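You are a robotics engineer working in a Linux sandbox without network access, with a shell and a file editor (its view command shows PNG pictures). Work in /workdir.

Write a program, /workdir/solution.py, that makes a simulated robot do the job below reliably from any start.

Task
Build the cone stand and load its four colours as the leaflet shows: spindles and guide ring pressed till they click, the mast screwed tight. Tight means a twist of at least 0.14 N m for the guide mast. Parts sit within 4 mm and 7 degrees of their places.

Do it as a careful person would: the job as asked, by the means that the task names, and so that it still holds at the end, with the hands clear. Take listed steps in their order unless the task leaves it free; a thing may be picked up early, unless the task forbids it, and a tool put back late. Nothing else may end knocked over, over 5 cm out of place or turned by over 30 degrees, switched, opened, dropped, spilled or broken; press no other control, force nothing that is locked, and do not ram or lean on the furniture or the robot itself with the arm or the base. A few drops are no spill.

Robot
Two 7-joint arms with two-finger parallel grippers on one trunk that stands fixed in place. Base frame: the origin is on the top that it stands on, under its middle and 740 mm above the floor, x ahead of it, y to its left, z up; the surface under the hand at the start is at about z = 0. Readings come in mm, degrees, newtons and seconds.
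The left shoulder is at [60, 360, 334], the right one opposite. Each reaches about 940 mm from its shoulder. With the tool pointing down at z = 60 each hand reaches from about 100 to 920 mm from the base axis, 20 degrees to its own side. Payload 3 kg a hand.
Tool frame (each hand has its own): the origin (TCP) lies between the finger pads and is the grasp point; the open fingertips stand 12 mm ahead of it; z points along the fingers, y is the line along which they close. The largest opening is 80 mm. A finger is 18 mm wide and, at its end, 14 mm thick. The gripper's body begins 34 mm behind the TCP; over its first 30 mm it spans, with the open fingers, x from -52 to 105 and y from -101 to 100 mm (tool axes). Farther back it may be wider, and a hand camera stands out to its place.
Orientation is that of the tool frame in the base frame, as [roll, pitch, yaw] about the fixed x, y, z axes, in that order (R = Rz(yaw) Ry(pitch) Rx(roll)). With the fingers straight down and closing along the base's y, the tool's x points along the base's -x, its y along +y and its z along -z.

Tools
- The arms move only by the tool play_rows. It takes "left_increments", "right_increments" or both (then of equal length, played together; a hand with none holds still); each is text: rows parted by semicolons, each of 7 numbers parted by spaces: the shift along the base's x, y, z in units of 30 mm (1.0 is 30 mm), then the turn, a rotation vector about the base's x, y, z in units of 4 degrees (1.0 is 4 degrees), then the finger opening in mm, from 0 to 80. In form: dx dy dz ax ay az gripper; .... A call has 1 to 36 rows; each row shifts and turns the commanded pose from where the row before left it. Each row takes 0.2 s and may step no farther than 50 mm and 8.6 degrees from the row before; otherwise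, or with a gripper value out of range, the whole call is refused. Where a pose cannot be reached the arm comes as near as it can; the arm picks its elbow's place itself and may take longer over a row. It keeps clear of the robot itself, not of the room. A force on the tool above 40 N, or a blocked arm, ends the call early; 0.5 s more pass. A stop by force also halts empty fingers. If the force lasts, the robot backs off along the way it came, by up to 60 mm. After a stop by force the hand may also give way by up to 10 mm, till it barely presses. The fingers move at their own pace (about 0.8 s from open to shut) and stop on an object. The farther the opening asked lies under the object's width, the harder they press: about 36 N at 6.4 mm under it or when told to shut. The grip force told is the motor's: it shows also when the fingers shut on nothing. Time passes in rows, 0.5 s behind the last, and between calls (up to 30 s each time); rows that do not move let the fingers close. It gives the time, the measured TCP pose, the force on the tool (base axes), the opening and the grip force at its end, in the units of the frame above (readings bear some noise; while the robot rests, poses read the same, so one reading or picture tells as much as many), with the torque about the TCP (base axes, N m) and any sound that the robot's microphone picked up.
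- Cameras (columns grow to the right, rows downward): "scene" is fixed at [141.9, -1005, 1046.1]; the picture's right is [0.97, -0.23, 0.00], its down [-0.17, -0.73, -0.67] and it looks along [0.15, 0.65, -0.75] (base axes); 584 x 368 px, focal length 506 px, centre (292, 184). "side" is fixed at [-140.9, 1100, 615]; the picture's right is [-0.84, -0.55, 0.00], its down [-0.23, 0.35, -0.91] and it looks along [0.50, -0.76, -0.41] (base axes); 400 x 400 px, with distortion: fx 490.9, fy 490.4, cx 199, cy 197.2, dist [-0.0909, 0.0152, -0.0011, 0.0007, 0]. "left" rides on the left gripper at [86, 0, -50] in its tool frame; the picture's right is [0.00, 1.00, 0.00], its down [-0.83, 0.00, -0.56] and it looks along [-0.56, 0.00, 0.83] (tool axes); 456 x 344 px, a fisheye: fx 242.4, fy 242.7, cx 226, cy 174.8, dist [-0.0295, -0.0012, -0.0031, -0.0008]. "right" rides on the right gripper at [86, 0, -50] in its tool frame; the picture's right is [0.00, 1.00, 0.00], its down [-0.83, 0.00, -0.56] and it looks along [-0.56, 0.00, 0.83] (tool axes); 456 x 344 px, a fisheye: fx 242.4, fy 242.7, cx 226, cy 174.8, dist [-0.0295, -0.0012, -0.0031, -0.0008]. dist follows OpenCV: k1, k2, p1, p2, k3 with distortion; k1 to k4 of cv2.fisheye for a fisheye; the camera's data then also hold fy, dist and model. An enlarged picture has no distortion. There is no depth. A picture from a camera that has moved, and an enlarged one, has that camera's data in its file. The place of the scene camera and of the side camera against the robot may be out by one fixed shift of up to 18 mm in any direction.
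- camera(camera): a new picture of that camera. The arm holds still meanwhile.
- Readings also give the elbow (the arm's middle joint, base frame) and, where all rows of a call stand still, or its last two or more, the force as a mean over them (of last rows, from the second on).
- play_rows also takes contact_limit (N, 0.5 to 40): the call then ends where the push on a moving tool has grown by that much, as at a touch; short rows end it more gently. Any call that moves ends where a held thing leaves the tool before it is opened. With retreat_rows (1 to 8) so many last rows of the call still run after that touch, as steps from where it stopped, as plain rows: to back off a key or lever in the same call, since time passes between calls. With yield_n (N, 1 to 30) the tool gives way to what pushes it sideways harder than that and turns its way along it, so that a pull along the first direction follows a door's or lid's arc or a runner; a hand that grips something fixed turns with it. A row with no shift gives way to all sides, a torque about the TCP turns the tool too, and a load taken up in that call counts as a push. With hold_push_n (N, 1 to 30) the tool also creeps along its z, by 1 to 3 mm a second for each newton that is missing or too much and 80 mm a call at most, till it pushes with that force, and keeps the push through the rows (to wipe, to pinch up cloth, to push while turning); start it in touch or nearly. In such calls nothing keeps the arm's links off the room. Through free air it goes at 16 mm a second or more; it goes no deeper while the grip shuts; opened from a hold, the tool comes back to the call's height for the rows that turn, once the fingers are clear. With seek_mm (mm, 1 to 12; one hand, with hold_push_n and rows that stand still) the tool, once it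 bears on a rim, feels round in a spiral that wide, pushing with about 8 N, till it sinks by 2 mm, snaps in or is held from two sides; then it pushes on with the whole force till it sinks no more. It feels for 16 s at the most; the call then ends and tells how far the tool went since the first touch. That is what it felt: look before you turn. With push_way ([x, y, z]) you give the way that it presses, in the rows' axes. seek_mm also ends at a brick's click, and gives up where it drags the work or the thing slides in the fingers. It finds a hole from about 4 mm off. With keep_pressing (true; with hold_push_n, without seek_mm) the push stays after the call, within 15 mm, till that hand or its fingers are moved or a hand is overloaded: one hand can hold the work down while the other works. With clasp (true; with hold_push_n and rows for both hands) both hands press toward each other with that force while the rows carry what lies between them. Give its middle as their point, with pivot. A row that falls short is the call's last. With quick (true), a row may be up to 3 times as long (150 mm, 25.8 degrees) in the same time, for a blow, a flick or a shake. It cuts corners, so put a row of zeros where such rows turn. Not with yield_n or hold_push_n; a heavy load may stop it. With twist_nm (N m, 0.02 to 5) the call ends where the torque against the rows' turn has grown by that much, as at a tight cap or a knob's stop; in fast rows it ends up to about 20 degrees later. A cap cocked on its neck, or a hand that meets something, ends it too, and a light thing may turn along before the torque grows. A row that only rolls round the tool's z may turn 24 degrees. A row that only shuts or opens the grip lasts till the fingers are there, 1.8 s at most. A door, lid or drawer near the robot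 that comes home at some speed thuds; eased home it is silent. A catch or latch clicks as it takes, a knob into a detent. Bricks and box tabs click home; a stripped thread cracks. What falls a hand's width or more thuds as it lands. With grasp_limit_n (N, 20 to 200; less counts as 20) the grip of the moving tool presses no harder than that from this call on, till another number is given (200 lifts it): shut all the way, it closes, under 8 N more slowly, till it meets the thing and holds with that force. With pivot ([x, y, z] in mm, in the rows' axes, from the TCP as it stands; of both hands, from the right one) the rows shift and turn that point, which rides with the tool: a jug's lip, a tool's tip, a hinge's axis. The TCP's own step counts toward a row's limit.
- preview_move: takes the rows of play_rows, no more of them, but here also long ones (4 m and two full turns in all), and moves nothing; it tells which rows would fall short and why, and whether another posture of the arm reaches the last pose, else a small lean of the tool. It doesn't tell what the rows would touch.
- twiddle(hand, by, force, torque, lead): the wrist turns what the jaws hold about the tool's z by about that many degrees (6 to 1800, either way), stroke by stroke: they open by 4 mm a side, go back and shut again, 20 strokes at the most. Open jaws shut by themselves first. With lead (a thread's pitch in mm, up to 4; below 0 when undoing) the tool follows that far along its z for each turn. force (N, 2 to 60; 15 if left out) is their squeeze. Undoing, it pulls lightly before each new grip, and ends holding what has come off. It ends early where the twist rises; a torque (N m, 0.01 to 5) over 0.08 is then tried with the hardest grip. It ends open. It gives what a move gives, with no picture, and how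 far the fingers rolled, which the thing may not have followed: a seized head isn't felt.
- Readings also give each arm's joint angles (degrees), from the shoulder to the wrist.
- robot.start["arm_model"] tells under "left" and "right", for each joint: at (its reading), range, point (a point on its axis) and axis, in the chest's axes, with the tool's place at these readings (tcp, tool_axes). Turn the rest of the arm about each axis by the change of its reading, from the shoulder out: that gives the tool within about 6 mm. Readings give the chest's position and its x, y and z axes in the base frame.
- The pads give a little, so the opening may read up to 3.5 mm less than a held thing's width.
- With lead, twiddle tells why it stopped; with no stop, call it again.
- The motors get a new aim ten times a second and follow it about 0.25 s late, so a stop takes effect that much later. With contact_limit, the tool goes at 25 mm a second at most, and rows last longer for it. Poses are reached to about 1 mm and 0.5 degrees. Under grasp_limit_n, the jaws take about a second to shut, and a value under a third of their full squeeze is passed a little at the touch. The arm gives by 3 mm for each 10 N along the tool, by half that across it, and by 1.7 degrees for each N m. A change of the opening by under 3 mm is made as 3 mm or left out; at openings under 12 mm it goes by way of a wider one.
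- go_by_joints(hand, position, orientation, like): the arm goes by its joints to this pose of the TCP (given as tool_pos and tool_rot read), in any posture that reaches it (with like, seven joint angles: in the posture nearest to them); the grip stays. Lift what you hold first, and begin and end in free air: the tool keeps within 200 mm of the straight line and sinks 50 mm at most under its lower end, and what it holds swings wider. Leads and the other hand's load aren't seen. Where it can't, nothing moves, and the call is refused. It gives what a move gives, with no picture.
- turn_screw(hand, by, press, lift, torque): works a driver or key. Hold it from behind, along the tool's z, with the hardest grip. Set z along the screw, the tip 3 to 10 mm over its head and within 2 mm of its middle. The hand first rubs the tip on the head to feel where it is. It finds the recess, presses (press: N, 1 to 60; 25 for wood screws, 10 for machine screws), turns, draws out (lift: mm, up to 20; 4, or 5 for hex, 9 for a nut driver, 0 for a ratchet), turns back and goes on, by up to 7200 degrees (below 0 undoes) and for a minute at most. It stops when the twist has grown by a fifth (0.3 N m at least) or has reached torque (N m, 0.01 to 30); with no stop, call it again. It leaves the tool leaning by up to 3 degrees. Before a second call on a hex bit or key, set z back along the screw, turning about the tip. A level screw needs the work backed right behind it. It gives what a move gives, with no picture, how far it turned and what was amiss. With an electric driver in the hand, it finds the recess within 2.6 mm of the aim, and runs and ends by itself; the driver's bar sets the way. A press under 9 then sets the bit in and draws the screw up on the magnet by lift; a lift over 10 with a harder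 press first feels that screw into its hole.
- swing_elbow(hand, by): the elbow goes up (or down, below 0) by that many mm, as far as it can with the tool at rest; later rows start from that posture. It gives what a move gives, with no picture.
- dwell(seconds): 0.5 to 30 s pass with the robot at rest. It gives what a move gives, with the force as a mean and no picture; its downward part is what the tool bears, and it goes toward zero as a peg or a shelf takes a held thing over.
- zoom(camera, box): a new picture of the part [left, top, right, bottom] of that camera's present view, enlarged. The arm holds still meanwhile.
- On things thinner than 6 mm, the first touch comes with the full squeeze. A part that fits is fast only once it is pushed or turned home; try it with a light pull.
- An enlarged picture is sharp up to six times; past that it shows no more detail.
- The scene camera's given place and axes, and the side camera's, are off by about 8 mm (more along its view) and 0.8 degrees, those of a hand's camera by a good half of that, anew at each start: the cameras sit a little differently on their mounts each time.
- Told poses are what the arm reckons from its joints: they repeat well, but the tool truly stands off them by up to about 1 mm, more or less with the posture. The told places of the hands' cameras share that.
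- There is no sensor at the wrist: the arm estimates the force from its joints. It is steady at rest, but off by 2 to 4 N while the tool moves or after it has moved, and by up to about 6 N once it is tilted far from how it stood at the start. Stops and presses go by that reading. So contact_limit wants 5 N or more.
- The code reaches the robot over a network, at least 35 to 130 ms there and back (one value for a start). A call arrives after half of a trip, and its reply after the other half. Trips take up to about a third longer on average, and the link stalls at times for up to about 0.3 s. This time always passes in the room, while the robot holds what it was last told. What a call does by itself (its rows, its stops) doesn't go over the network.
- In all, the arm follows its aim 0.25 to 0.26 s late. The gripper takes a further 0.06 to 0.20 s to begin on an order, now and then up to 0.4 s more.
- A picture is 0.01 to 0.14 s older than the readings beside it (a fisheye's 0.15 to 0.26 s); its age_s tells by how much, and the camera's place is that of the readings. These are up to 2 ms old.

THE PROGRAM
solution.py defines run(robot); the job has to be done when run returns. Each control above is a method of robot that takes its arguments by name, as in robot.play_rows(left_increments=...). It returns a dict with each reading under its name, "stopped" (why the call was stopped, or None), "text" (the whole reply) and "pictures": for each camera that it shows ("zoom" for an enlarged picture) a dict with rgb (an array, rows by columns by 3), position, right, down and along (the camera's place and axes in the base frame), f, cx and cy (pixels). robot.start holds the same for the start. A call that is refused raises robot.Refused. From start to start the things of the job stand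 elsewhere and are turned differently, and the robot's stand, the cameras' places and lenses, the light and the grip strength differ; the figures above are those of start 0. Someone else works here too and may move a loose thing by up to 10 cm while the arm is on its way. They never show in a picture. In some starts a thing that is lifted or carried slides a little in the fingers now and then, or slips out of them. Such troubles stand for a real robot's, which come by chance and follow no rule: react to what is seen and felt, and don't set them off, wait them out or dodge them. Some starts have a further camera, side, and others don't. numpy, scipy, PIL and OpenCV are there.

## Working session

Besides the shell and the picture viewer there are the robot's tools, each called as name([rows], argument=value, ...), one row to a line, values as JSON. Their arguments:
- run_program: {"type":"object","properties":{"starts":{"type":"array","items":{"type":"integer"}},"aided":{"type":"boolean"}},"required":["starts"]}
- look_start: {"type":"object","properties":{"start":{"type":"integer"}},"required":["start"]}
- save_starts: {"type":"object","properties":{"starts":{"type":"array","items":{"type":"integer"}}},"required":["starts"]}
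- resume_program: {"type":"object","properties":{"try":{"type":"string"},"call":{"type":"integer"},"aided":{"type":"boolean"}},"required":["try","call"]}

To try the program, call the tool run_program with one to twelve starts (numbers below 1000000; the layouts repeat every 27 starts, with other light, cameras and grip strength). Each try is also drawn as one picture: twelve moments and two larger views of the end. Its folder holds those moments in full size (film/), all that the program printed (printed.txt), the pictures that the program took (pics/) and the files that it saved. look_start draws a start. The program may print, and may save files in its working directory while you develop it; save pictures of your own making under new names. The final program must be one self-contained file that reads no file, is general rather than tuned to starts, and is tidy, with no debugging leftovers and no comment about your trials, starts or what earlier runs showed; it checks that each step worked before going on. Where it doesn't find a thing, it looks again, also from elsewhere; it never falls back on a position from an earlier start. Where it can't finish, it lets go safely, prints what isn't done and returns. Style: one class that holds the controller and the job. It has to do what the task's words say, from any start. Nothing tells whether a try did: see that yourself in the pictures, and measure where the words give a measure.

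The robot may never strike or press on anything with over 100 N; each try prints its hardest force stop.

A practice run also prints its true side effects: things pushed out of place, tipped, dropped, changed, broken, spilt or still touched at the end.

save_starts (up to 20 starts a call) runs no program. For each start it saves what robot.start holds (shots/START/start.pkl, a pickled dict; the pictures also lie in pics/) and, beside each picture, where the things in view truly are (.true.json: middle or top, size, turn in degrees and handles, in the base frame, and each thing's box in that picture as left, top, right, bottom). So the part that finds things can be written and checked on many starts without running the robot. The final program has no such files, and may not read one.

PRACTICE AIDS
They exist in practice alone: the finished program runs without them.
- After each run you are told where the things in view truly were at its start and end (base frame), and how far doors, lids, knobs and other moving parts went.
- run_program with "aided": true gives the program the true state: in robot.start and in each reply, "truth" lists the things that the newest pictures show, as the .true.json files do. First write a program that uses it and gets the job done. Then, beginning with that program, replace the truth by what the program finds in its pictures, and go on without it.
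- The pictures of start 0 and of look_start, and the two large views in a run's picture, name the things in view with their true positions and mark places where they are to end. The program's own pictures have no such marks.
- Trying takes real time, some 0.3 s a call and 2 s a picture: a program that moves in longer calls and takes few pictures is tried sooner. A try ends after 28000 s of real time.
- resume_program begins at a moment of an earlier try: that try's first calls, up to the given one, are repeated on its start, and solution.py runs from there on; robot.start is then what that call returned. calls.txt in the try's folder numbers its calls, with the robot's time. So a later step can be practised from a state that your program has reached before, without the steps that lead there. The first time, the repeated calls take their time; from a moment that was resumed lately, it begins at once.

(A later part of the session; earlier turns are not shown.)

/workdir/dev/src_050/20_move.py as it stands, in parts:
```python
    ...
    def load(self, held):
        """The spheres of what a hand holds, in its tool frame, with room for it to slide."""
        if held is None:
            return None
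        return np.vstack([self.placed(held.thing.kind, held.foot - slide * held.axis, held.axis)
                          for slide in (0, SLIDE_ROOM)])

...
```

run_program(starts=[167,168,169,170,171,172,173,174,175,176,177,178])

```text
start 167: the program ran to its end; ended at 1056 s after 514 calls; force stops 0; side effects: none; picture: runs/050_start167/film.png
truly, at the start (base frame, mm): cone stand base middle [310.0, 38.0, 8.0], turned -93.0 degrees; felt pad middle [230.0, 305.0, 5.0], turned -83.0 degrees; red embroidery cone middle [399.0, -155.0, 50.0], turned -66.0 degrees; felt pad middle [283.0, 408.0, 5.0], turned -78.0 degrees; yellow embroidery cone middle [201.0, -241.0, 50.0], turned -101.0 degrees; felt pad middle [498.0, 301.0, 5.0], turned -66.0 degrees; green embroidery cone middle [356.0, -250.0, 50.0], turned -117.0 degrees; felt pad middle [500.0, 398.0, 5.0], turned -81.0 degrees; blue embroidery cone middle [215.0, -112.0, 50.0], turned -76.0 degrees; cone spindle middle [294.0, 214.0, 52.0], turned -91.0 degrees; cone spindle middle [344.0, 214.0, 52.0], turned -91.0 degrees; cone spindle middle [394.0, 213.0, 52.0], turned -91.0 degrees; cone spindle middle [444.0, 212.0, 52.0], turned -91.0 degrees; guide mast middle [493.0, 211.0, 95.0], turned -91.0 degrees; guide ring middle [327.0, -436.0, 13.0], turned -56.0 degrees; cone stand leaflet middle [574.0, -56.0, 133.0], turned -94.0 degrees
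truly, at the end (base frame, mm): cone stand base middle [310.0, 38.0, 8.0], turned -93.0 degrees; felt pad middle [363.0, 85.0, 20.0], turned -78.0 degrees; red embroidery cone middle [364.0, 84.0, 74.0], turned -9.0 degrees; felt pad middle [358.0, -15.0, 20.0], turned 175.0 degrees; yellow embroidery cone middle [359.0, -15.0, 74.0], turned -104.0 degrees; felt pad middle [262.0, 90.0, 20.0], turned -112.0 degrees; green embroidery cone middle [262.0, 91.0, 74.0], turned 46.0 degrees; felt pad middle [258.0, -9.0, 20.0], turned -174.0 degrees; blue embroidery cone middle [258.0, -11.0, 74.0], turned -95.0 degrees; cone spindle middle [258.0, -10.0, 47.0], turned -93.0 degrees; cone spindle middle [263.0, 90.0, 47.0], turned 42.0 degrees; cone spindle middle [358.0, -15.0, 48.0], turned -91.0 degrees; cone spindle middle [363.0, 85.0, 47.0], turned -34.0 degrees; guide mast middle [310.0, 38.0, 90.0], turned -64.0 degrees; guide ring middle [310.0, 38.0, 178.0], turned -3.0 degrees; yarn cake middle [740.0, -370.0, 550.0], turned -95.0 degrees
The cone stand is built and loaded.

start 168: the program ran to its end; ended at 1105 s after 553 calls; force stops 0; side effects: none; picture: runs/050_start168/film.png
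truly, at the start (base frame, mm): cone stand base middle [362.0, 31.0, 8.0], turned -96.0 degrees; felt pad middle [254.0, 301.0, 5.0], turned -102.0 degrees; red embroidery cone middle [435.0, -173.0, 50.0], turned -64.0 degrees; felt pad middle [290.0, 399.0, 5.0], turned -108.0 degrees; yellow embroidery cone middle [176.0, -244.0, 50.0], turned -106.0 degrees; felt pad middle [453.0, 305.0, 5.0], turned -122.0 degrees; green embroidery cone middle [291.0, -245.0, 50.0], turned -79.0 degrees; felt pad middle [489.0, 397.0, 5.0], turned -73.0 degrees; blue embroidery cone middle [156.0, -61.0, 50.0], turned -93.0 degrees; cone spindle middle [221.0, 203.0, 52.0], turned -94.0 degrees; cone spindle middle [271.0, 200.0, 52.0], turned -94.0 degrees; cone spindle middle [321.0, 197.0, 52.0], turned -94.0 degrees; cone spindle middle [371.0, 194.0, 52.0], turned -94.0 degrees; guide mast middle [421.0, 191.0, 95.0], turned -94.0 degrees; guide ring middle [227.0, -408.0, 13.0], turned -88.0 degrees; cone stand leaflet middle [590.0, -51.0, 133.0], turned -90.0 degrees
truly, at the end (base frame, mm): cone stand base middle [362.0, 31.0, 8.0], turned -96.0 degrees; felt pad middle [407.0, -25.0, 20.0], turned -155.0 degrees; red embroidery cone middle [417.0, 74.0, 74.0], turned -22.0 degrees; felt pad middle [417.0, 75.0, 20.0], turned -129.0 degrees; yellow embroidery cone middle [406.0, -24.0, 74.0], turned -83.0 degrees; felt pad middle [318.0, 86.0, 20.0], turned 167.0 degrees; green embroidery cone middle [317.0, 86.0, 74.0], turned -11.0 degrees; felt pad middle [307.0, -14.0, 20.0], turned -169.0 degrees; blue embroidery cone middle [307.0, -14.0, 74.0], turned -113.0 degrees; cone spindle middle [307.0, -14.0, 47.0], turned -141.0 degrees; cone spindle middle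 [318.0, 86.0, 47.0], turned 39.0 degrees; cone spindle middle [406.0, -25.0, 48.0], turned -96.0 degrees; cone spindle middle [417.0, 75.0, 47.0], turned -141.0 degrees; guide mast middle [362.0, 31.0, 90.0], turned -97.0 degrees; guide ring middle [362.0, 31.0, 178.0], turned -7.0 degrees; yarn cake middle [740.0, -370.0, 550.0], turned -95.0 degrees
The cone stand is built and loaded.

start 169: the program ran to its end; ended at 948 s after 500 calls; force stops 0; side effects: none; picture: runs/050_start169/film.png
truly, at the start (base frame, mm): cone stand base middle [292.0, -2.0, 8.0], turned -108.0 degrees; felt pad middle [304.0, 312.0, 5.0], turned -100.0 degrees; red embroidery cone middle [445.0, -190.0, 50.0], turned -68.0 degrees; felt pad middle [216.0, 313.0, 5.0], turned -80.0 degrees; yellow embroidery cone middle [198.0, -245.0, 50.0], turned -95.0 degrees; felt pad middle [468.0, 309.0, 5.0], turned -88.0 degrees; green embroidery cone middle [409.0, -275.0, 50.0], turned -92.0 degrees; felt pad middle [498.0, 407.0, 5.0], turned -107.0 degrees; blue embroidery cone middle [296.0, -198.0, 50.0], turned -88.0 degrees; cone spindle middle [238.0, 176.0, 52.0], turned -79.0 degrees; cone spindle middle [288.0, 186.0, 52.0], turned -79.0 degrees; cone spindle middle [337.0, 195.0, 52.0], turned -79.0 degrees; cone spindle middle [386.0, 204.0, 52.0], turned -79.0 degrees; guide mast middle [435.0, 214.0, 95.0], turned -79.0 degrees; guide ring middle [224.0, -435.0, 13.0], turned -123.0 degrees; cone stand leaflet middle [658.0, 100.0, 133.0], turned -89.0 degrees
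truly, at the end (base frame, mm): cone stand base middle [292.0, -2.0, 8.0], turned -108.0 degrees; felt pad middle [354.0, 29.0, 20.0], turned -77.0 degrees; red embroidery cone middle [356.0, 30.0, 74.0], turned -27.0 degrees; felt pad middle [260.0, 61.0, 20.0], turned 27.0 degrees; yellow embroidery cone middle [323.0, -65.0, 74.0], turned -99.0 degrees; felt pad middle [229.0, -34.0, 20.0], turned 147.0 degrees; green embroidery cone middle [259.0, 62.0, 74.0], turned -50.0 degrees; felt pad middle [323.0, -64.0, 20.0], turned 161.0 degrees; blue embroidery cone middle [228.0, -34.0, 74.0], turned -136.0 degrees; cone spindle middle [229.0, -34.0, 47.0], turned 14.0 degrees; cone spindle middle [260.0, 61.0, 47.0], turned 27.0 degrees; cone spindle middle [324.0, -65.0, 47.0], turned -93.0 degrees; cone spindle middle [355.0, 30.0, 47.0], turned -63.0 degrees; guide mast middle [292.0, -2.0, 90.0], turned -93.0 degrees; guide ring middle [292.0, -2.0, 178.0], turned -19.0 degrees; yarn cake middle [740.0, -370.0, 550.0], turned -95.0 degrees
The cone stand is built and loaded.

start 170: the program ran to its end; ended at 1278 s after 645 calls; force stops 0; side effects: none; picture: runs/050_start170/film.png
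truly, at the start (base frame, mm): cone stand base middle [364.0, 2.0, 8.0], turned -79.0 degrees; felt pad middle [169.0, 228.0, 5.0], turned -120.0 degrees; red embroidery cone middle [405.0, -155.0, 50.0], turned -90.0 degrees; felt pad middle [268.0, 298.0, 5.0], turned -123.0 degrees; yellow embroidery cone middle [152.0, -163.0, 50.0], turned -129.0 degrees; felt pad middle [396.0, 303.0, 5.0], turned -87.0 degrees; green embroidery cone middle [398.0, -255.0, 50.0], turned -62.0 degrees; felt pad middle [284.0, 433.0, 5.0], turned -81.0 degrees; blue embroidery cone middle [184.0, -63.0, 50.0], turned -92.0 degrees; cone spindle middle [284.0, 193.0, 52.0], turned -90.0 degrees; cone spindle middle [334.0, 193.0, 52.0], turned -90.0 degrees; cone spindle middle [384.0, 193.0, 52.0], turned -90.0 degrees; cone spindle middle [434.0, 192.0, 52.0], turned -90.0 degrees; guide mast middle [484.0, 192.0, 95.0], turned -90.0 degrees; guide ring middle [245.0, -302.0, 13.0], turned -92.0 degrees; cone stand leaflet middle [653.0, 75.0, 133.0], turned -86.0 degrees
truly, at the end (base frame, mm): cone stand base middle [364.0, 2.0, 8.0], turned -79.0 degrees; felt pad middle [324.0, -57.0, 20.0], turned -154.0 degrees; red embroidery cone middle [405.0, 59.0, 74.0], turned -20.0 degrees; felt pad middle [405.0, 60.0, 20.0], turned -141.0 degrees; yellow embroidery cone middle [423.0, -37.0, 74.0], turned -133.0 degrees; felt pad middle [306.0, 42.0, 20.0], turned -165.0 degrees; green embroidery cone middle [307.0, 41.0, 74.0], turned 2.0 degrees; felt pad middle [423.0, -38.0, 20.0], turned -146.0 degrees; blue embroidery cone middle [325.0, -57.0, 74.0], turned -96.0 degrees; cone spindle middle [324.0, -56.0, 47.0], turned 145.0 degrees; cone spindle middle [306.0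, 42.0, 47.0], turned -34.0 degrees; cone spindle middle [422.0, -38.0, 47.0], turned 87.0 degrees; cone spindle middle [404.0, 60.0, 47.0], turned -125.0 degrees; guide mast middle [364.0, 2.0, 90.0], turned -77.0 degrees; guide ring middle [364.0, 2.0, 178.0], turned -35.0 degrees; spindle block middle [384.0, 193.0, 10.0], turned -90.0 degrees
Trying again: the spindle slipped out of the right hand
Trying again: no hand could get at the spindle
Trying again: no hand could get at the spindle
Trying again: the felt pad slipped out of the left hand
The cone stand is built and loaded.

start 171: the program ran to its end; ended at 1129 s after 552 calls; force stops 0; side effects: none; picture: runs/050_start171/film.png
truly, at the start (base frame, mm): cone stand base middle [358.0, -19.0, 8.0], turned -93.0 degrees; felt pad middle [292.0, 304.0, 5.0], turned -74.0 degrees; red embroidery cone middle [421.0, -186.0, 50.0], turned -89.0 degrees; felt pad middle [303.0, 418.0, 5.0], turned -55.0 degrees; yellow embroidery cone middle [181.0, -213.0, 50.0], turned -123.0 degrees; felt pad middle [437.0, 311.0, 5.0], turned -109.0 degrees; green embroidery cone middle [471.0, -285.0, 50.0], turned -77.0 degrees; felt pad middle [421.0, 427.0, 5.0], turned -113.0 degrees; blue embroidery cone middle [276.0, -176.0, 50.0], turned -90.0 degrees; cone spindle middle [285.0, 214.0, 52.0], turned -103.0 degrees; cone spindle middle [334.0, 203.0, 52.0], turned -103.0 degrees; cone spindle middle [383.0, 192.0, 52.0], turned -103.0 degrees; cone spindle middle [431.0, 180.0, 52.0], turned -103.0 degrees; guide mast middle [480.0, 169.0, 95.0], turned -103.0 degrees; guide ring middle [202.0, -391.0, 13.0], turned -92.0 degrees; cone stand leaflet middle [654.0, -13.0, 133.0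], turned -87.0 degrees
truly, at the end (base frame, mm): cone stand base middle [358.0, -19.0, 8.0], turned -93.0 degrees; felt pad middle [306.0, -67.0, 20.0], turned 43.0 degrees; red embroidery cone middle [410.0, 29.0, 74.0], turned -1.0 degrees; felt pad middle [411.0, 28.0, 20.0], turned -78.0 degrees; yellow embroidery cone middle [404.0, -72.0, 74.0], turned 159.0 degrees; felt pad middle [311.0, 33.0, 20.0], turned 159.0 degrees; green embroidery cone middle [311.0, 33.0, 74.0], turned -94.0 degrees; felt pad middle [405.0, -72.0, 20.0], turned 154.0 degrees; blue embroidery cone middle [306.0, -67.0, 74.0], turned -107.0 degrees; cone spindle middle [305.0, -66.0, 47.0], turned -168.0 degrees; cone spindle middle [311.0, 33.0, 47.0], turned 42.0 degrees; cone spindle middle [405.0, -72.0, 47.0], turned -93.0 degrees; cone spindle middle [410.0, 28.0, 47.0], turned -138.0 degrees; guide mast middle [358.0, -19.0, 90.0], turned -124.0 degrees; guide ring middle [358.0, -19.0, 178.0], turned -93.0 degrees; spindle block middle [383.0, 191.0, 10.0], turned -103.0 degrees
Trying again: the guide ring slipped out of the right hand
The cone stand is built and loaded.

start 172: the program ran to its end; ended at 1026 s after 506 calls; force stops 0; side effects: none; picture: runs/050_start172/film.png
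truly, at the start (base frame, mm): cone stand base middle [317.0, 1.0, 8.0], turned -86.0 degrees; felt pad middle [273.0, 315.0, 5.0], turned -81.0 degrees; red embroidery cone middle [401.0, -182.0, 50.0], turned -88.0 degrees; felt pad middle [261.0, 423.0, 5.0], turned -85.0 degrees; yellow embroidery cone middle [245.0, -246.0, 50.0], turned -85.0 degrees; felt pad middle [431.0, 300.0, 5.0], turned -98.0 degrees; green embroidery cone middle [333.0, -262.0, 50.0], turned -82.0 degrees; felt pad middle [463.0, 387.0, 5.0], turned -71.0 degrees; blue embroidery cone middle [324.0, -177.0, 50.0], turned -83.0 degrees; cone spindle middle [289.0, 183.0, 52.0], turned -83.0 degrees; cone spindle middle [338.0, 189.0, 52.0], turned -83.0 degrees; cone spindle middle [388.0, 196.0, 52.0], turned -83.0 degrees; cone spindle middle [438.0, 202.0, 52.0], turned -83.0 degrees; guide mast middle [487.0, 208.0, 95.0], turned -83.0 degrees; guide ring middle [270.0, -433.0, 13.0], turned -84.0 degrees; cone stand leaflet middle [618.0, -112.0, 133.0], turned -75.0 degrees
truly, at the end (base frame, mm): cone stand base middle [317.0, 0.0, 8.0], turned -86.0 degrees; felt pad middle [364.0, 53.0, 20.0], turned -63.0 degrees; red embroidery cone middle [363.0, 54.0, 74.0], turned -159.0 degrees; felt pad middle [370.0, -47.0, 20.0], turned 168.0 degrees; yellow embroidery cone middle [370.0, -46.0, 74.0], turned -156.0 degrees; felt pad middle [264.0, 48.0, 20.0], turned 177.0 degrees; green embroidery cone middle [263.0, 46.0, 74.0], turned -18.0 degrees; felt pad middle [270.0, -54.0, 20.0], turned -156.0 degrees; blue embroidery cone middle [270.0, -54.0, 74.0], turned -109.0 degrees; cone spindle middle [270.0, -53.0, 47.0], turned 35.0 degrees; cone spindle middle [264.0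, 47.0, 47.0], turned 48.0 degrees; cone spindle middle [370.0, -46.0, 47.0], turned -71.0 degrees; cone spindle middle [364.0, 53.0, 47.0], turned -131.0 degrees; guide mast middle [317.0, 0.0, 90.0], turned -85.0 degrees; guide ring middle [317.0, 0.0, 178.0], turned 5.0 degrees; cone stand leaflet middle [618.0, -112.0, 133.0], turned -75.0 degrees
The cone stand is built and loaded.

start 173: the program ran to its end; ended at 1083 s after 548 calls; force stops 0; side effects: none; picture: runs/050_start173/film.png
truly, at the start (base frame, mm): cone stand base middle [332.0, 11.0, 8.0], turned -101.0 degrees; felt pad middle [159.0, 251.0, 5.0], turned -111.0 degrees; red embroidery cone middle [493.0, -114.0, 50.0], turned -103.0 degrees; felt pad middle [248.0, 389.0, 5.0], turned -89.0 degrees; yellow embroidery cone middle [261.0, -249.0, 50.0], turned -115.0 degrees; felt pad middle [428.0, 294.0, 5.0], turned -98.0 degrees; green embroidery cone middle [458.0, -262.0, 50.0], turned -75.0 degrees; felt pad middle [526.0, 348.0, 5.0], turned -99.0 degrees; blue embroidery cone middle [335.0, -154.0, 50.0], turned -84.0 degrees; cone spindle middle [273.0, 173.0, 52.0], turned -80.0 degrees; cone spindle middle [323.0, 182.0, 52.0], turned -80.0 degrees; cone spindle middle [372.0, 191.0, 52.0], turned -80.0 degrees; cone spindle middle [421.0, 200.0, 52.0], turned -80.0 degrees; guide mast middle [470.0, 209.0, 95.0], turned -80.0 degrees; guide ring middle [393.0, -434.0, 13.0], turned -58.0 degrees; cone stand leaflet middle [663.0, 52.0, 133.0], turned -93.0 degrees
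truly, at the end (base frame, mm): cone stand base middle [332.0, 10.0, 8.0], turned -101.0 degrees; felt pad middle [293.0, 68.0, 20.0], turned 43.0 degrees; red embroidery cone middle [392.0, 48.0, 74.0], turned -69.0 degrees; felt pad middle [391.0, 49.0, 20.0], turned -86.0 degrees; yellow embroidery cone middle [371.0, -50.0, 74.0], turned -142.0 degrees; felt pad middle [371.0, -49.0, 20.0], turned -153.0 degrees; green embroidery cone middle [294.0, 68.0, 74.0], turned -41.0 degrees; felt pad middle [274.0, -29.0, 20.0], turned 159.0 degrees; blue embroidery cone middle [272.0, -28.0, 74.0], turned -126.0 degrees; cone spindle middle [273.0, -29.0, 47.0], turned 20.0 degrees; cone spindle middle [293.0, 69.0, 47.0], turned -56.0 degrees; cone spindle middle [372.0, -49.0, 47.0], turned -101.0 degrees; cone spindle middle [391.0, 49.0, 47.0], turned -56.0 degrees; guide mast middle [332.0, 10.0, 90.0], turned -97.0 degrees; guide ring middle [332.0, 10.0, 178.0], turned 32.0 degrees; yarn cake middle [740.0, -370.0, 550.0], turned -95.0 degrees
The cone stand is built and loaded.

start 174: the program ran to its end; ended at 1379 s after 667 calls; force stops 0; side effects: none; picture: runs/050_start174/film.png
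truly, at the start (base frame, mm): cone stand base middle [306.0, 11.0, 8.0], turned -98.0 degrees; felt pad middle [223.0, 284.0, 5.0], turned -83.0 degrees; red embroidery cone middle [436.0, -163.0, 50.0], turned -81.0 degrees; felt pad middle [303.0, 420.0, 5.0], turned -74.0 degrees; yellow embroidery cone middle [171.0, -239.0, 50.0], turned -113.0 degrees; felt pad middle [350.0, 299.0, 5.0], turned -103.0 degrees; green embroidery cone middle [402.0, -265.0, 50.0], turned -112.0 degrees; felt pad middle [456.0, 341.0, 5.0], turned -68.0 degrees; blue embroidery cone middle [282.0, -158.0, 50.0], turned -111.0 degrees; cone spindle middle [206.0, 196.0, 52.0], turned -92.0 degrees; cone spindle middle [256.0, 194.0, 52.0], turned -92.0 degrees; cone spindle middle [306.0, 192.0, 52.0], turned -92.0 degrees; cone spindle middle [356.0, 190.0, 52.0], turned -92.0 degrees; guide mast middle [406.0, 188.0, 95.0], turned -92.0 degrees; guide ring middle [276.0, -433.0, 13.0], turned -72.0 degrees; cone stand leaflet middle [629.0, -97.0, 133.0], turned -89.0 degrees
truly, at the end (base frame, mm): cone stand base middle [306.0, 11.0, 8.0], turned -98.0 degrees; felt pad middle [223.0, 284.0, 5.0], turned -83.0 degrees; red embroidery cone middle [436.0, -163.0, 50.0], turned -81.0 degrees; felt pad middle [303.0, 420.0, 5.0], turned -74.0 degrees; yellow embroidery cone middle [171.0, -239.0, 50.0], turned -113.0 degrees; felt pad middle [350.0, 299.0, 5.0], turned -103.0 degrees; green embroidery cone middle [402.0, -265.0, 50.0], turned -112.0 degrees; felt pad middle [456.0, 341.0, 5.0], turned -68.0 degrees; blue embroidery cone middle [282.0, -158.0, 50.0], turned -111.0 degrees; cone spindle middle [4.0, 104.0, 8.0], turned -41.0 degrees; cone spindle middle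 [263.0, 68.0, 47.0], turned 37.0 degrees; cone spindle middle [348.0, -45.0, 47.0], turned -157.0 degrees; cone spindle middle [362.0, 54.0, 47.0], turned -53.0 degrees; guide mast middle [306.0, 11.0, 90.0], turned 175.0 degrees; guide ring middle [276.0, -433.0, 13.0], turned -72.0 degrees; ribbon reel middle [744.0, 380.0, 11.0], turned -80.0 degrees
Trying again: the spindle slipped out of the left hand
Trying again: the spindle slipped out of the left hand
Stopping: the spindle was not found
Not done: spindle, felt pad, felt pad, felt pad, felt pad, red cone, yellow cone, green cone, blue cone, guide ring

start 175: the program ran to its end; ended at 975 s after 512 calls; force stops 0; side effects: none; picture: runs/050_start175/film.png
truly, at the start (base frame, mm): cone stand base middle [374.0, 14.0, 8.0], turned -84.0 degrees; felt pad middle [173.0, 252.0, 5.0], turned -64.0 degrees; red embroidery cone middle [407.0, -165.0, 50.0], turned -124.0 degrees; felt pad middle [265.0, 316.0, 5.0], turned -88.0 degrees; yellow embroidery cone middle [248.0, -267.0, 50.0], turned -99.0 degrees; felt pad middle [429.0, 300.0, 5.0], turned -69.0 degrees; green embroidery cone middle [374.0, -263.0, 50.0], turned -58.0 degrees; felt pad middle [431.0, 404.0, 5.0], turned -116.0 degrees; blue embroidery cone middle [202.0, -109.0, 50.0], turned -63.0 degrees; cone spindle middle [264.0, 210.0, 52.0], turned -93.0 degrees; cone spindle middle [314.0, 207.0, 52.0], turned -93.0 degrees; cone spindle middle [364.0, 204.0, 52.0], turned -93.0 degrees; cone spindle middle [414.0, 201.0, 52.0], turned -93.0 degrees; guide mast middle [464.0, 198.0, 95.0], turned -93.0 degrees; guide ring middle [366.0, -418.0, 13.0], turned -60.0 degrees; yarn cake middle [740.0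, -165.0, 550.0], turned -89.0 degrees
truly, at the end (base frame, mm): cone stand base middle [374.0, 14.0, 8.0], turned -84.0 degrees; felt pad middle [419.0, 68.0, 20.0], turned 2.0 degrees; red embroidery cone middle [420.0, 69.0, 74.0], turned -58.0 degrees; felt pad middle [429.0, -30.0, 20.0], turned -172.0 degrees; yellow embroidery cone middle [428.0, -31.0, 74.0], turned -125.0 degrees; felt pad middle [330.0, -40.0, 20.0], turned -107.0 degrees; green embroidery cone middle [319.0, 59.0, 74.0], turned 8.0 degrees; felt pad middle [320.0, 59.0, 20.0], turned 71.0 degrees; blue embroidery cone middle [330.0, -41.0, 74.0], turned -72.0 degrees; cone spindle middle [329.0, -41.0, 47.0], turned -114.0 degrees; cone spindle middle [319.0, 59.0, 47.0], turned 51.0 degrees; cone spindle middle [429.0, -30.0, 47.0], turned 141.0 degrees; cone spindle middle [419.0, 69.0, 47.0], turned -39.0 degrees; guide mast middle [374.0, 14.0, 90.0], turned -98.0 degrees; guide ring middle [374.0, 14.0, 178.0], turned 6.0 degrees; yarn cake middle [740.0, -370.0, 550.0], turned -95.0 degrees
The cone stand is built and loaded.

start 176: the program ran to its end; ended at 1170 s after 655 calls; force stops 0; side effects: none; picture: runs/050_start176/film.png
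truly, at the start (base frame, mm): cone stand base middle [335.0, 12.0, 8.0], turned -103.0 degrees; felt pad middle [295.0, 301.0, 5.0], turned -92.0 degrees; red embroidery cone middle [365.0, -157.0, 50.0], turned -84.0 degrees; felt pad middle [192.0, 284.0, 5.0], turned -96.0 degrees; yellow embroidery cone middle [179.0, -284.0, 50.0], turned -126.0 degrees; felt pad middle [373.0, 299.0, 5.0], turned -90.0 degrees; green embroidery cone middle [367.0, -239.0, 50.0], turned -69.0 degrees; felt pad middle [478.0, 419.0, 5.0], turned -59.0 degrees; blue embroidery cone middle [273.0, -193.0, 50.0], turned -101.0 degrees; cone spindle middle [206.0, 201.0, 52.0], turned -92.0 degrees; cone spindle middle [255.0, 199.0, 52.0], turned -92.0 degrees; cone spindle middle [305.0, 197.0, 52.0], turned -92.0 degrees; cone spindle middle [355.0, 195.0, 52.0], turned -92.0 degrees; guide mast middle [405.0, 193.0, 95.0], turned -92.0 degrees; guide ring middle [468.0, -398.0, 13.0], turned -83.0 degrees; ribbon reel middle [744.0, 380.0, 11.0], turned -80.0 degrees
truly, at the end (base frame, mm): cone stand base middle [335.0, 11.0, 8.0], turned -103.0 degrees; felt pad middle [372.0, -49.0, 20.0], turned 164.0 degrees; red embroidery cone middle [395.0, 48.0, 74.0], turned -53.0 degrees; felt pad middle [298.0, 71.0, 20.0], turned 10.0 degrees; yellow embroidery cone middle [372.0, -48.0, 74.0], turned -169.0 degrees; felt pad middle [395.0, 48.0, 20.0], turned -119.0 degrees; green embroidery cone middle [297.0, 71.0, 74.0], turned -23.0 degrees; felt pad middle [275.0, -26.0, 20.0], turned -178.0 degrees; blue embroidery cone middle [275.0, -27.0, 74.0], turned -129.0 degrees; cone spindle middle [275.0, -26.0, 47.0], turned -148.0 degrees; cone spindle middle [298.0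, 72.0, 47.0], turned 32.0 degrees; cone spindle middle [372.0, -49.0, 48.0], turned -49.0 degrees; cone spindle middle [395.0, 49.0, 47.0], turned -59.0 degrees; guide mast middle [335.0, 11.0, 90.0], turned 166.0 degrees; guide ring middle [335.0, 11.0, 178.0], turned -13.0 degrees; yarn cake middle [740.0, -370.0, 550.0], turned -95.0 degrees
Trying again: the spindle did not find its hole
Trying again: the left hand met something on its way down to the felt pad
The cone stand is built and loaded.

start 177: the program ran to its end; ended at 1800 s after 570 calls; force stops 0; side effects: none; picture: runs/050_start177/film.png
truly, at the start (base frame, mm): cone stand base middle [321.0, 0.0, 8.0], turned -102.0 degrees; felt pad middle [162.0, 239.0, 5.0], turned -90.0 degrees; red embroidery cone middle [403.0, -188.0, 50.0], turned -108.0 degrees; felt pad middle [297.0, 335.0, 5.0], turned -81.0 degrees; yellow embroidery cone middle [201.0, -231.0, 50.0], turned -126.0 degrees; felt pad middle [399.0, 294.0, 5.0], turned -101.0 degrees; green embroidery cone middle [508.0, -215.0, 50.0], turned -71.0 degrees; felt pad middle [410.0, 394.0, 5.0], turned -100.0 degrees; blue embroidery cone middle [315.0, -206.0, 50.0], turned -88.0 degrees; cone spindle middle [282.0, 196.0, 52.0], turned -96.0 degrees; cone spindle middle [331.0, 191.0, 52.0], turned -96.0 degrees; cone spindle middle [381.0, 186.0, 52.0], turned -96.0 degrees; cone spindle middle [431.0, 181.0, 52.0], turned -96.0 degrees; guide mast middle [481.0, 177.0, 95.0], turned -96.0 degrees; guide ring middle [383.0, -383.0, 13.0], turned -114.0 degrees; yarn cake middle [740.0, -165.0, 550.0], turned -89.0 degrees
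truly, at the end (base frame, mm): cone stand base middle [321.0, 0.0, 8.0], turned -102.0 degrees; felt pad middle [92.0, 252.0, 5.0], turned -94.0 degrees; red embroidery cone middle [403.0, -188.0, 50.0], turned -108.0 degrees; felt pad middle [380.0, 39.0, 20.0], turned -84.0 degrees; yellow embroidery cone middle [201.0, -231.0, 50.0], turned -126.0 degrees; felt pad middle [261.0, -38.0, 20.0], turned 174.0 degrees; green embroidery cone middle [508.0, -215.0, 50.0], turned -71.0 degrees; felt pad middle [283.0, 60.0, 20.0], turned -22.0 degrees; blue embroidery cone middle [315.0, -206.0, 50.0], turned -88.0 degrees; cone spindle middle [261.0, -38.0, 47.0], turned 2.0 degrees; cone spindle middle [283.0, 60.0, 47.0], turned 33.0 degrees; cone spindle middle [359.0, -59.0, 47.0], turned -162.0 degrees; cone spindle middle [380.0, 39.0, 47.0], turned -88.0 degrees; guide mast middle [321.0, 0.0, 90.0], turned -102.0 degrees; guide ring middle [383.0, -383.0, 13.0], turned -114.0 degrees; yarn cake middle [740.0, -370.0, 550.0], turned -95.0 degrees
Trying again: the felt pad slipped out of the left hand
Trying again: no hand could get at the felt pad
Trying again: no hand could get at the felt pad
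Trying again: no hand could get at the felt pad
Trying again: no hand could get at the felt pad
Trying again: no hand could get at the felt pad
Trying again: no hand could get at the felt pad
Trying again: no hand could get at the felt pad
Trying again: no hand could get at the felt pad
Trying again: no hand could get at the felt pad
Trying again: no hand could get at the felt pad
Trying again: no hand could get at the felt pad
Trying again: no hand could get at the felt pad
Trying again: no hand could get at the felt pad
Trying again: no hand could get at the felt pad
Trying again: no hand could get at the felt pad
Trying again: no hand could get at the felt pad
Trying again: no hand could get at the felt pad
Trying again: no hand could get at the felt pad
Trying again: no hand could get at the felt pad
Trying again: no hand could get at the felt pad
Trying again: no hand could get at the felt pad
Trying again: no hand could get at the felt pad
Trying again: no hand could get at the felt pad
Trying again: no hand could get at the felt pad
Trying again: no hand could get at the felt pad
Stopping: too many attempts at one step
Not done: felt pad, red cone, yellow cone, green cone, blue cone, guide ring

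start 178: the program ran to its end; ended at 1024 s after 501 calls; force stops 0; side effects: none; picture: runs/050_start178/film.png
truly, at the start (base frame, mm): cone stand base middle [336.0, 37.0, 8.0], turned -90.0 degrees; felt pad middle [275.0, 294.0, 5.0], turned -97.0 degrees; red embroidery cone middle [419.0, -174.0, 50.0], turned -115.0 degrees; felt pad middle [257.0, 425.0, 5.0], turned -93.0 degrees; yellow embroidery cone middle [320.0, -270.0, 50.0], turned -99.0 degrees; felt pad middle [440.0, 308.0, 5.0], turned -99.0 degrees; green embroidery cone middle [419.0, -275.0, 50.0], turned -87.0 degrees; felt pad middle [352.0, 322.0, 5.0], turned -88.0 degrees; blue embroidery cone middle [228.0, -176.0, 50.0], turned -91.0 degrees; cone spindle middle [242.0, 186.0, 52.0], turned -82.0 degrees; cone spindle middle [291.0, 192.0, 52.0], turned -82.0 degrees; cone spindle middle [341.0, 199.0, 52.0], turned -82.0 degrees; cone spindle middle [391.0, 205.0, 52.0], turned -82.0 degrees; guide mast middle [440.0, 212.0, 95.0], turned -82.0 degrees; guide ring middle [291.0, -452.0, 13.0], turned -119.0 degrees; cone stand leaflet middle [615.0, -80.0, 133.0], turned -82.0 degrees
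truly, at the end (base frame, mm): cone stand base middle [336.0, 37.0, 8.0], turned -90.0 degrees; felt pad middle [286.0, 86.0, 20.0], turned -172.0 degrees; red embroidery cone middle [386.0, 88.0, 74.0], turned -54.0 degrees; felt pad middle [385.0, 87.0, 20.0], turned -14.0 degrees; yellow embroidery cone middle [384.0, -14.0, 74.0], turned -129.0 degrees; felt pad middle [287.0, -13.0, 20.0], turned 21.0 degrees; green embroidery cone middle [287.0, 86.0, 74.0], turned -27.0 degrees; felt pad middle [386.0, -13.0, 20.0], turned -14.0 degrees; blue embroidery cone middle [285.0, -14.0, 74.0], turned -106.0 degrees; cone spindle middle [286.0, -13.0, 47.0], turned 30.0 degrees; cone spindle middle [286.0, 87.0, 47.0], turned -45.0 degrees; cone spindle middle [386.0, -13.0, 47.0], turned -105.0 degrees; cone spindle middle [386.0, 87.0, 47.0], turned -135.0 degrees; guide mast middle [336.0, 37.0, 90.0], turned -173.0 degrees; guide ring middle [336.0, 37.0, 178.0], turned -46.0 degrees; yarn cake middle [740.0, -370.0, 550.0], turned -95.0 degrees
The cone stand is built and loaded.
```

```bash
cd /workdir; ls runs/050_start174 runs/050_start174/film; ls runs/050_start174/pics | wc -l; grep -n "thud\|left the tool" runs/050_start174/calls.txt | cut -c1-260 | head; echo; sed -n 1,5p runs/050_start174/calls.txt | cut -c1-300; echo;  grep -n "thud\|left the tool" runs/050_start177/calls.txt | cut -c1-260 | head
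```

```text
runs/050_start174:
calls.txt
film
film.png
pics
printed.txt
solution.py

runs/050_start174/film:
00_0s.png
01_38s.png
02_75s.png
03_109s.png
04_160s.png
05_321s.png
06_445s.png
07_615s.png
08_859s.png
09_1013s.png
10_1184s.png
11_1379s.png
262

1 1.4 s play_rows
2 3.2 s play_rows
3 5.4 s play_rows
4 7.6 s play_rows
5 8.9 s dwell
```

View /workdir/runs/050_start174/film.png

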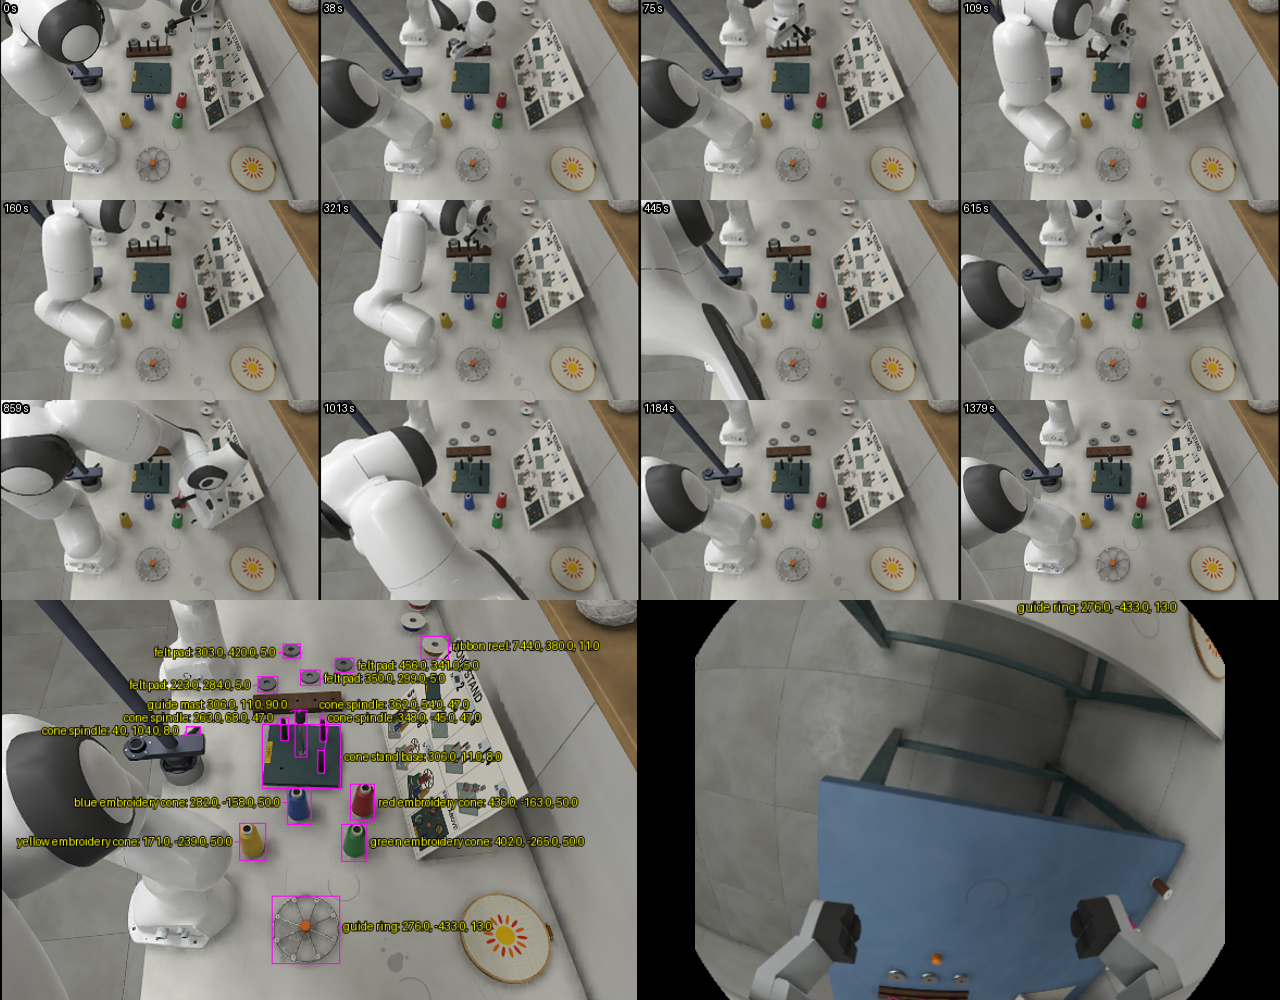

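```bash
cd /workdir; cat dev/pv.py; python - <<'E'
import json,glob,os
for r in ('174','177'):
    fs=sorted(glob.glob('/workdir/runs/050_start%s/pics/*.json'%r))
    print(r,len(fs))
    print(open(fs[40]).read()[:600])
    break
E
awk '{print $1,$2,$4}' runs/050_start174/calls.txt | sed -n 215,400p | awk '{printf "%s:%s ", $1, substr($3,1,4)}'; ls runs/050_start174/pics/*.png | xargs -n1 basename | tr '\n' ' '
```

```text
import sys,glob,cv2,numpy as np
sys.path.insert(0,'/workdir/dev')
from off import grid
ims=[]
for n in sys.argv[2:]:
    f=glob.glob('/workdir/runs/%s/pics/%03d_*.png'%(sys.argv[1],int(n)))[0]; im=cv2.imread(f)
    im=cv2.resize(im,None,fx=300/im.shape[0],fy=300/im.shape[0],interpolation=cv2.INTER_AREA); im=(255*(im/255.)**0.65).astype(np.uint8)
    if im.shape[1]>300: im=im[:,(im.shape[1]-300)//2:][:,:300].copy()
    cv2.putText(im,n,(5,15),0,0.5,(0,0,255),1); ims.append(im)
grid(ims,5,'/tmp/a.png')
174 131
{"position": [201.8, 144.4, 191.0], "right": [-0.6792, 0.7339, -0.0006], "down": [0.6797, 0.6294, 0.3765], "along": [0.2767, 0.2554, -0.9264], "f": 307.0, "cx": 232.6, "cy": 136.5, "age_s": 0.198}
215:play 216:play 217:play 218:dwel 219:zoom 220:play 221:play 222:play 223:go_b 224:go_b 225:go_b 226:play 227:go_b 228:play 229:play 230:dwel 231:came 232:zoom 233:play 234:play 235:play 236:dwel 237:play 238:dwel 239:zoom 240:play 241:play 242:play 243:play 244:dwel 245:play 246:go_b 247:play 248:play 249:dwel 250:came 251:play 252:dwel 253:came 254:play 255:play 256:dwel 257:zoom 258:play 259:play 260:play 261:dwel 262:zoom 263:play 264:play 265:play 266:dwel 267:zoom 268:play 269:play 270:play 271:dwel 272:zoom 273:play 274:play 275:play 276:dwel 277:zoom 278:play 279:play 280:play 281:dwel 282:zoom 283:play 284:play 285:play 286:dwel 287:zoom 288:play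 289:play 290:play 291:dwel 292:zoom 293:play 294:play 295:play 296:dwel 297:zoom 298:play 299:play 300:play 301:dwel 302:zoom 303:play 304:play 305:play 306:dwel 307:zoom 308:play 309:play 310:play 311:dwel 312:zoom 313:play 314:play 315:play 316:dwel 317:came 318:zoom 319:play 320:play 321:play 322:dwel 323:play 324:dwel 325:zoom 326:play 327:play 328:play 329:dwel 330:came 331:zoom 332:play 333:play 334:play 335:play 336:play 337:play 338:play 339:go_b 340:play 341:play 342:dwel 343:came 344:zoom 345:play 346:play 347:play 348:dwel 349:play 350:dwel 351:zoom 352:play 353:play 354:play 355:play 356:dwel 357:play 358:play 359:play 360:go_b 361:dwel 362:came 363:play 364:dwel 365:came 366:play 367:play 368:go_b 369:go_b 370:go_b 371:play 372:go_b 373:play 374:dwel 375:came 376:play 377:dwel 378:came 379:play 380:play 381:dwel 382:zoom 383:play 384:dwel 385:zoom 386:play 387:dwel 388:zoom 389:play 390:dwel 391:came 392:play 393:dwel 394:came 395:play 396:go_b 397:play 398:dwel 399:zoom 400:play 000_left.png 000_right.png 000_scene.png 000_side.png 007_right.png 008_left.png 009_zoom.png 022_zoom.png 030_zoom.png 036_zoom.png 043_zoom.png 052_zoom.png 069_zoom.png 076_zoom.png 082_zoom.png 089_zoom.png 096_zoom.png 103_right.png 104_zoom.png 112_zoom.png 115_right.png 116_zoom.png 117_zoom.png 135_zoom.png 141_right.png 142_zoom.png 150_zoom.png 155_right.png 156_zoom.png 157_zoom.png 170_zoom.png 182_left.png 183_zoom.png 190_zoom.png 197_left.png 198_zoom.png 204_zoom.png 215_zoom.png 228_right.png 229_zoom.png 237_zoom.png 242_right.png 243_zoom.png 244_zoom.png 255_zoom.png 268_left.png 269_zoom.png 276_zoom.png 288_left.png 291_left.png 295_zoom.png 300_zoom.png 306_zoom.png 311_zoom.png 316_zoom.png 321_zoom.png 326_zoom.png 331_zoom.png 337_zoom.png 342_zoom.png 347_zoom.png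 352_zoom.png 358_left.png 359_zoom.png 366_zoom.png 371_left.png 372_zoom.png 385_left.png 386_zoom.png 394_zoom.png 405_left.png 408_left.png 419_right.png 422_right.png 427_zoom.png 430_zoom.png 433_zoom.png 436_right.png 439_right.png 444_zoom.png 449_right.png 452_right.png 456_right.png 459_right.png 463_zoom.png 468_zoom.png 480_left.png 483_left.png 487_zoom.png 492_zoom.png 497_zoom.png 502_zoom.png 514_right.png 517_right.png 521_zoom.png 526_zoom.png 531_zoom.png 537_zoom.png 543_zoom.png 548_zoom.png 560_left.png 563_left.png 568_zoom.png 573_zoom.png 578_zoom.png 583_zoom.png 589_zoom.png 594_zoom.png 602_left.png 605_left.png 608_zoom.png 612_zoom.png 616_zoom.png 629_right.png 632_right.png 638_zoom.png 643_zoom.png 648_zoom.png 653_zoom.png 659_zoom.png 664_zoom.png 668_right.png 671_right.png 681_left.png 684_left.png 690_zoom.png 695_zoom.png 703_zoom.png 708_zoom.png 713_zoom.png 718_zoom.png 
```

```bash
cd /workdir; python dev/pv.py 050_start174 268 269 276 288 291 295 352 358 359 366 371 372 385 386 394; cp /tmp/a.png /tmp/b.png; python dev/pv.py 050_start174 405 408 419 422 436 439 449 452 456 459; for n in 268 276 358 366 371 372 385 386 394 405 408 419 422 436 439 449 452; do python -c "
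import json,glob
j=json.load(open(glob.glob('runs/050_start174/pics/%03d_*.json'%$n)[0])); print($n,j['position'],j['along'])"; done
```

```text
268 [186.2, 216.6, 227.1] [-0.0912, 0.1004, -0.9907]
276 [185.9, 215.5, 216.2] [-0.0917, 0.1006, -0.9907]
358 [305.2, 68.2, 198.1] [-0.1713, -0.1299, -0.9766]
366 [305.3, 67.9, 155.7] [-0.1708, -0.1299, -0.9767]
371 [399.0, 455.2, 183.9] [0.1293, 0.2181, -0.9674]
372 [399.0, 455.2, 183.9] [0.1292, 0.2181, -0.9674]
385 [446.8, 536.5, 214.5] [0.062, 0.1173, -0.9912]
386 [446.8, 536.5, 214.5] [0.0619, 0.1174, -0.9912]
394 [449.0, 533.7, 156.3] [0.062, 0.1173, -0.9912]
405 [170.0, -56.3, 325.0] [0.0673, -0.1496, -0.9865]
408 [306.0, 6.4, 310.9] [0.0663, -0.15, -0.9864]
419 [301.8, -92.3, 312.4] [0.0793, 0.1349, -0.9877]
422 [172.9, -16.9, 312.1] [0.0793, 0.1342, -0.9878]
436 [255.3, -40.4, 311.7] [0.0517, 0.1502, -0.9873]
439 [113.6, 9.9, 311.5] [0.0518, 0.1502, -0.9873]
449 [406.6, -60.3, 325.8] [0.1021, 0.1223, -0.9873]
452 [290.9, 35.7, 311.1] [0.102, 0.1221, -0.9873]
```

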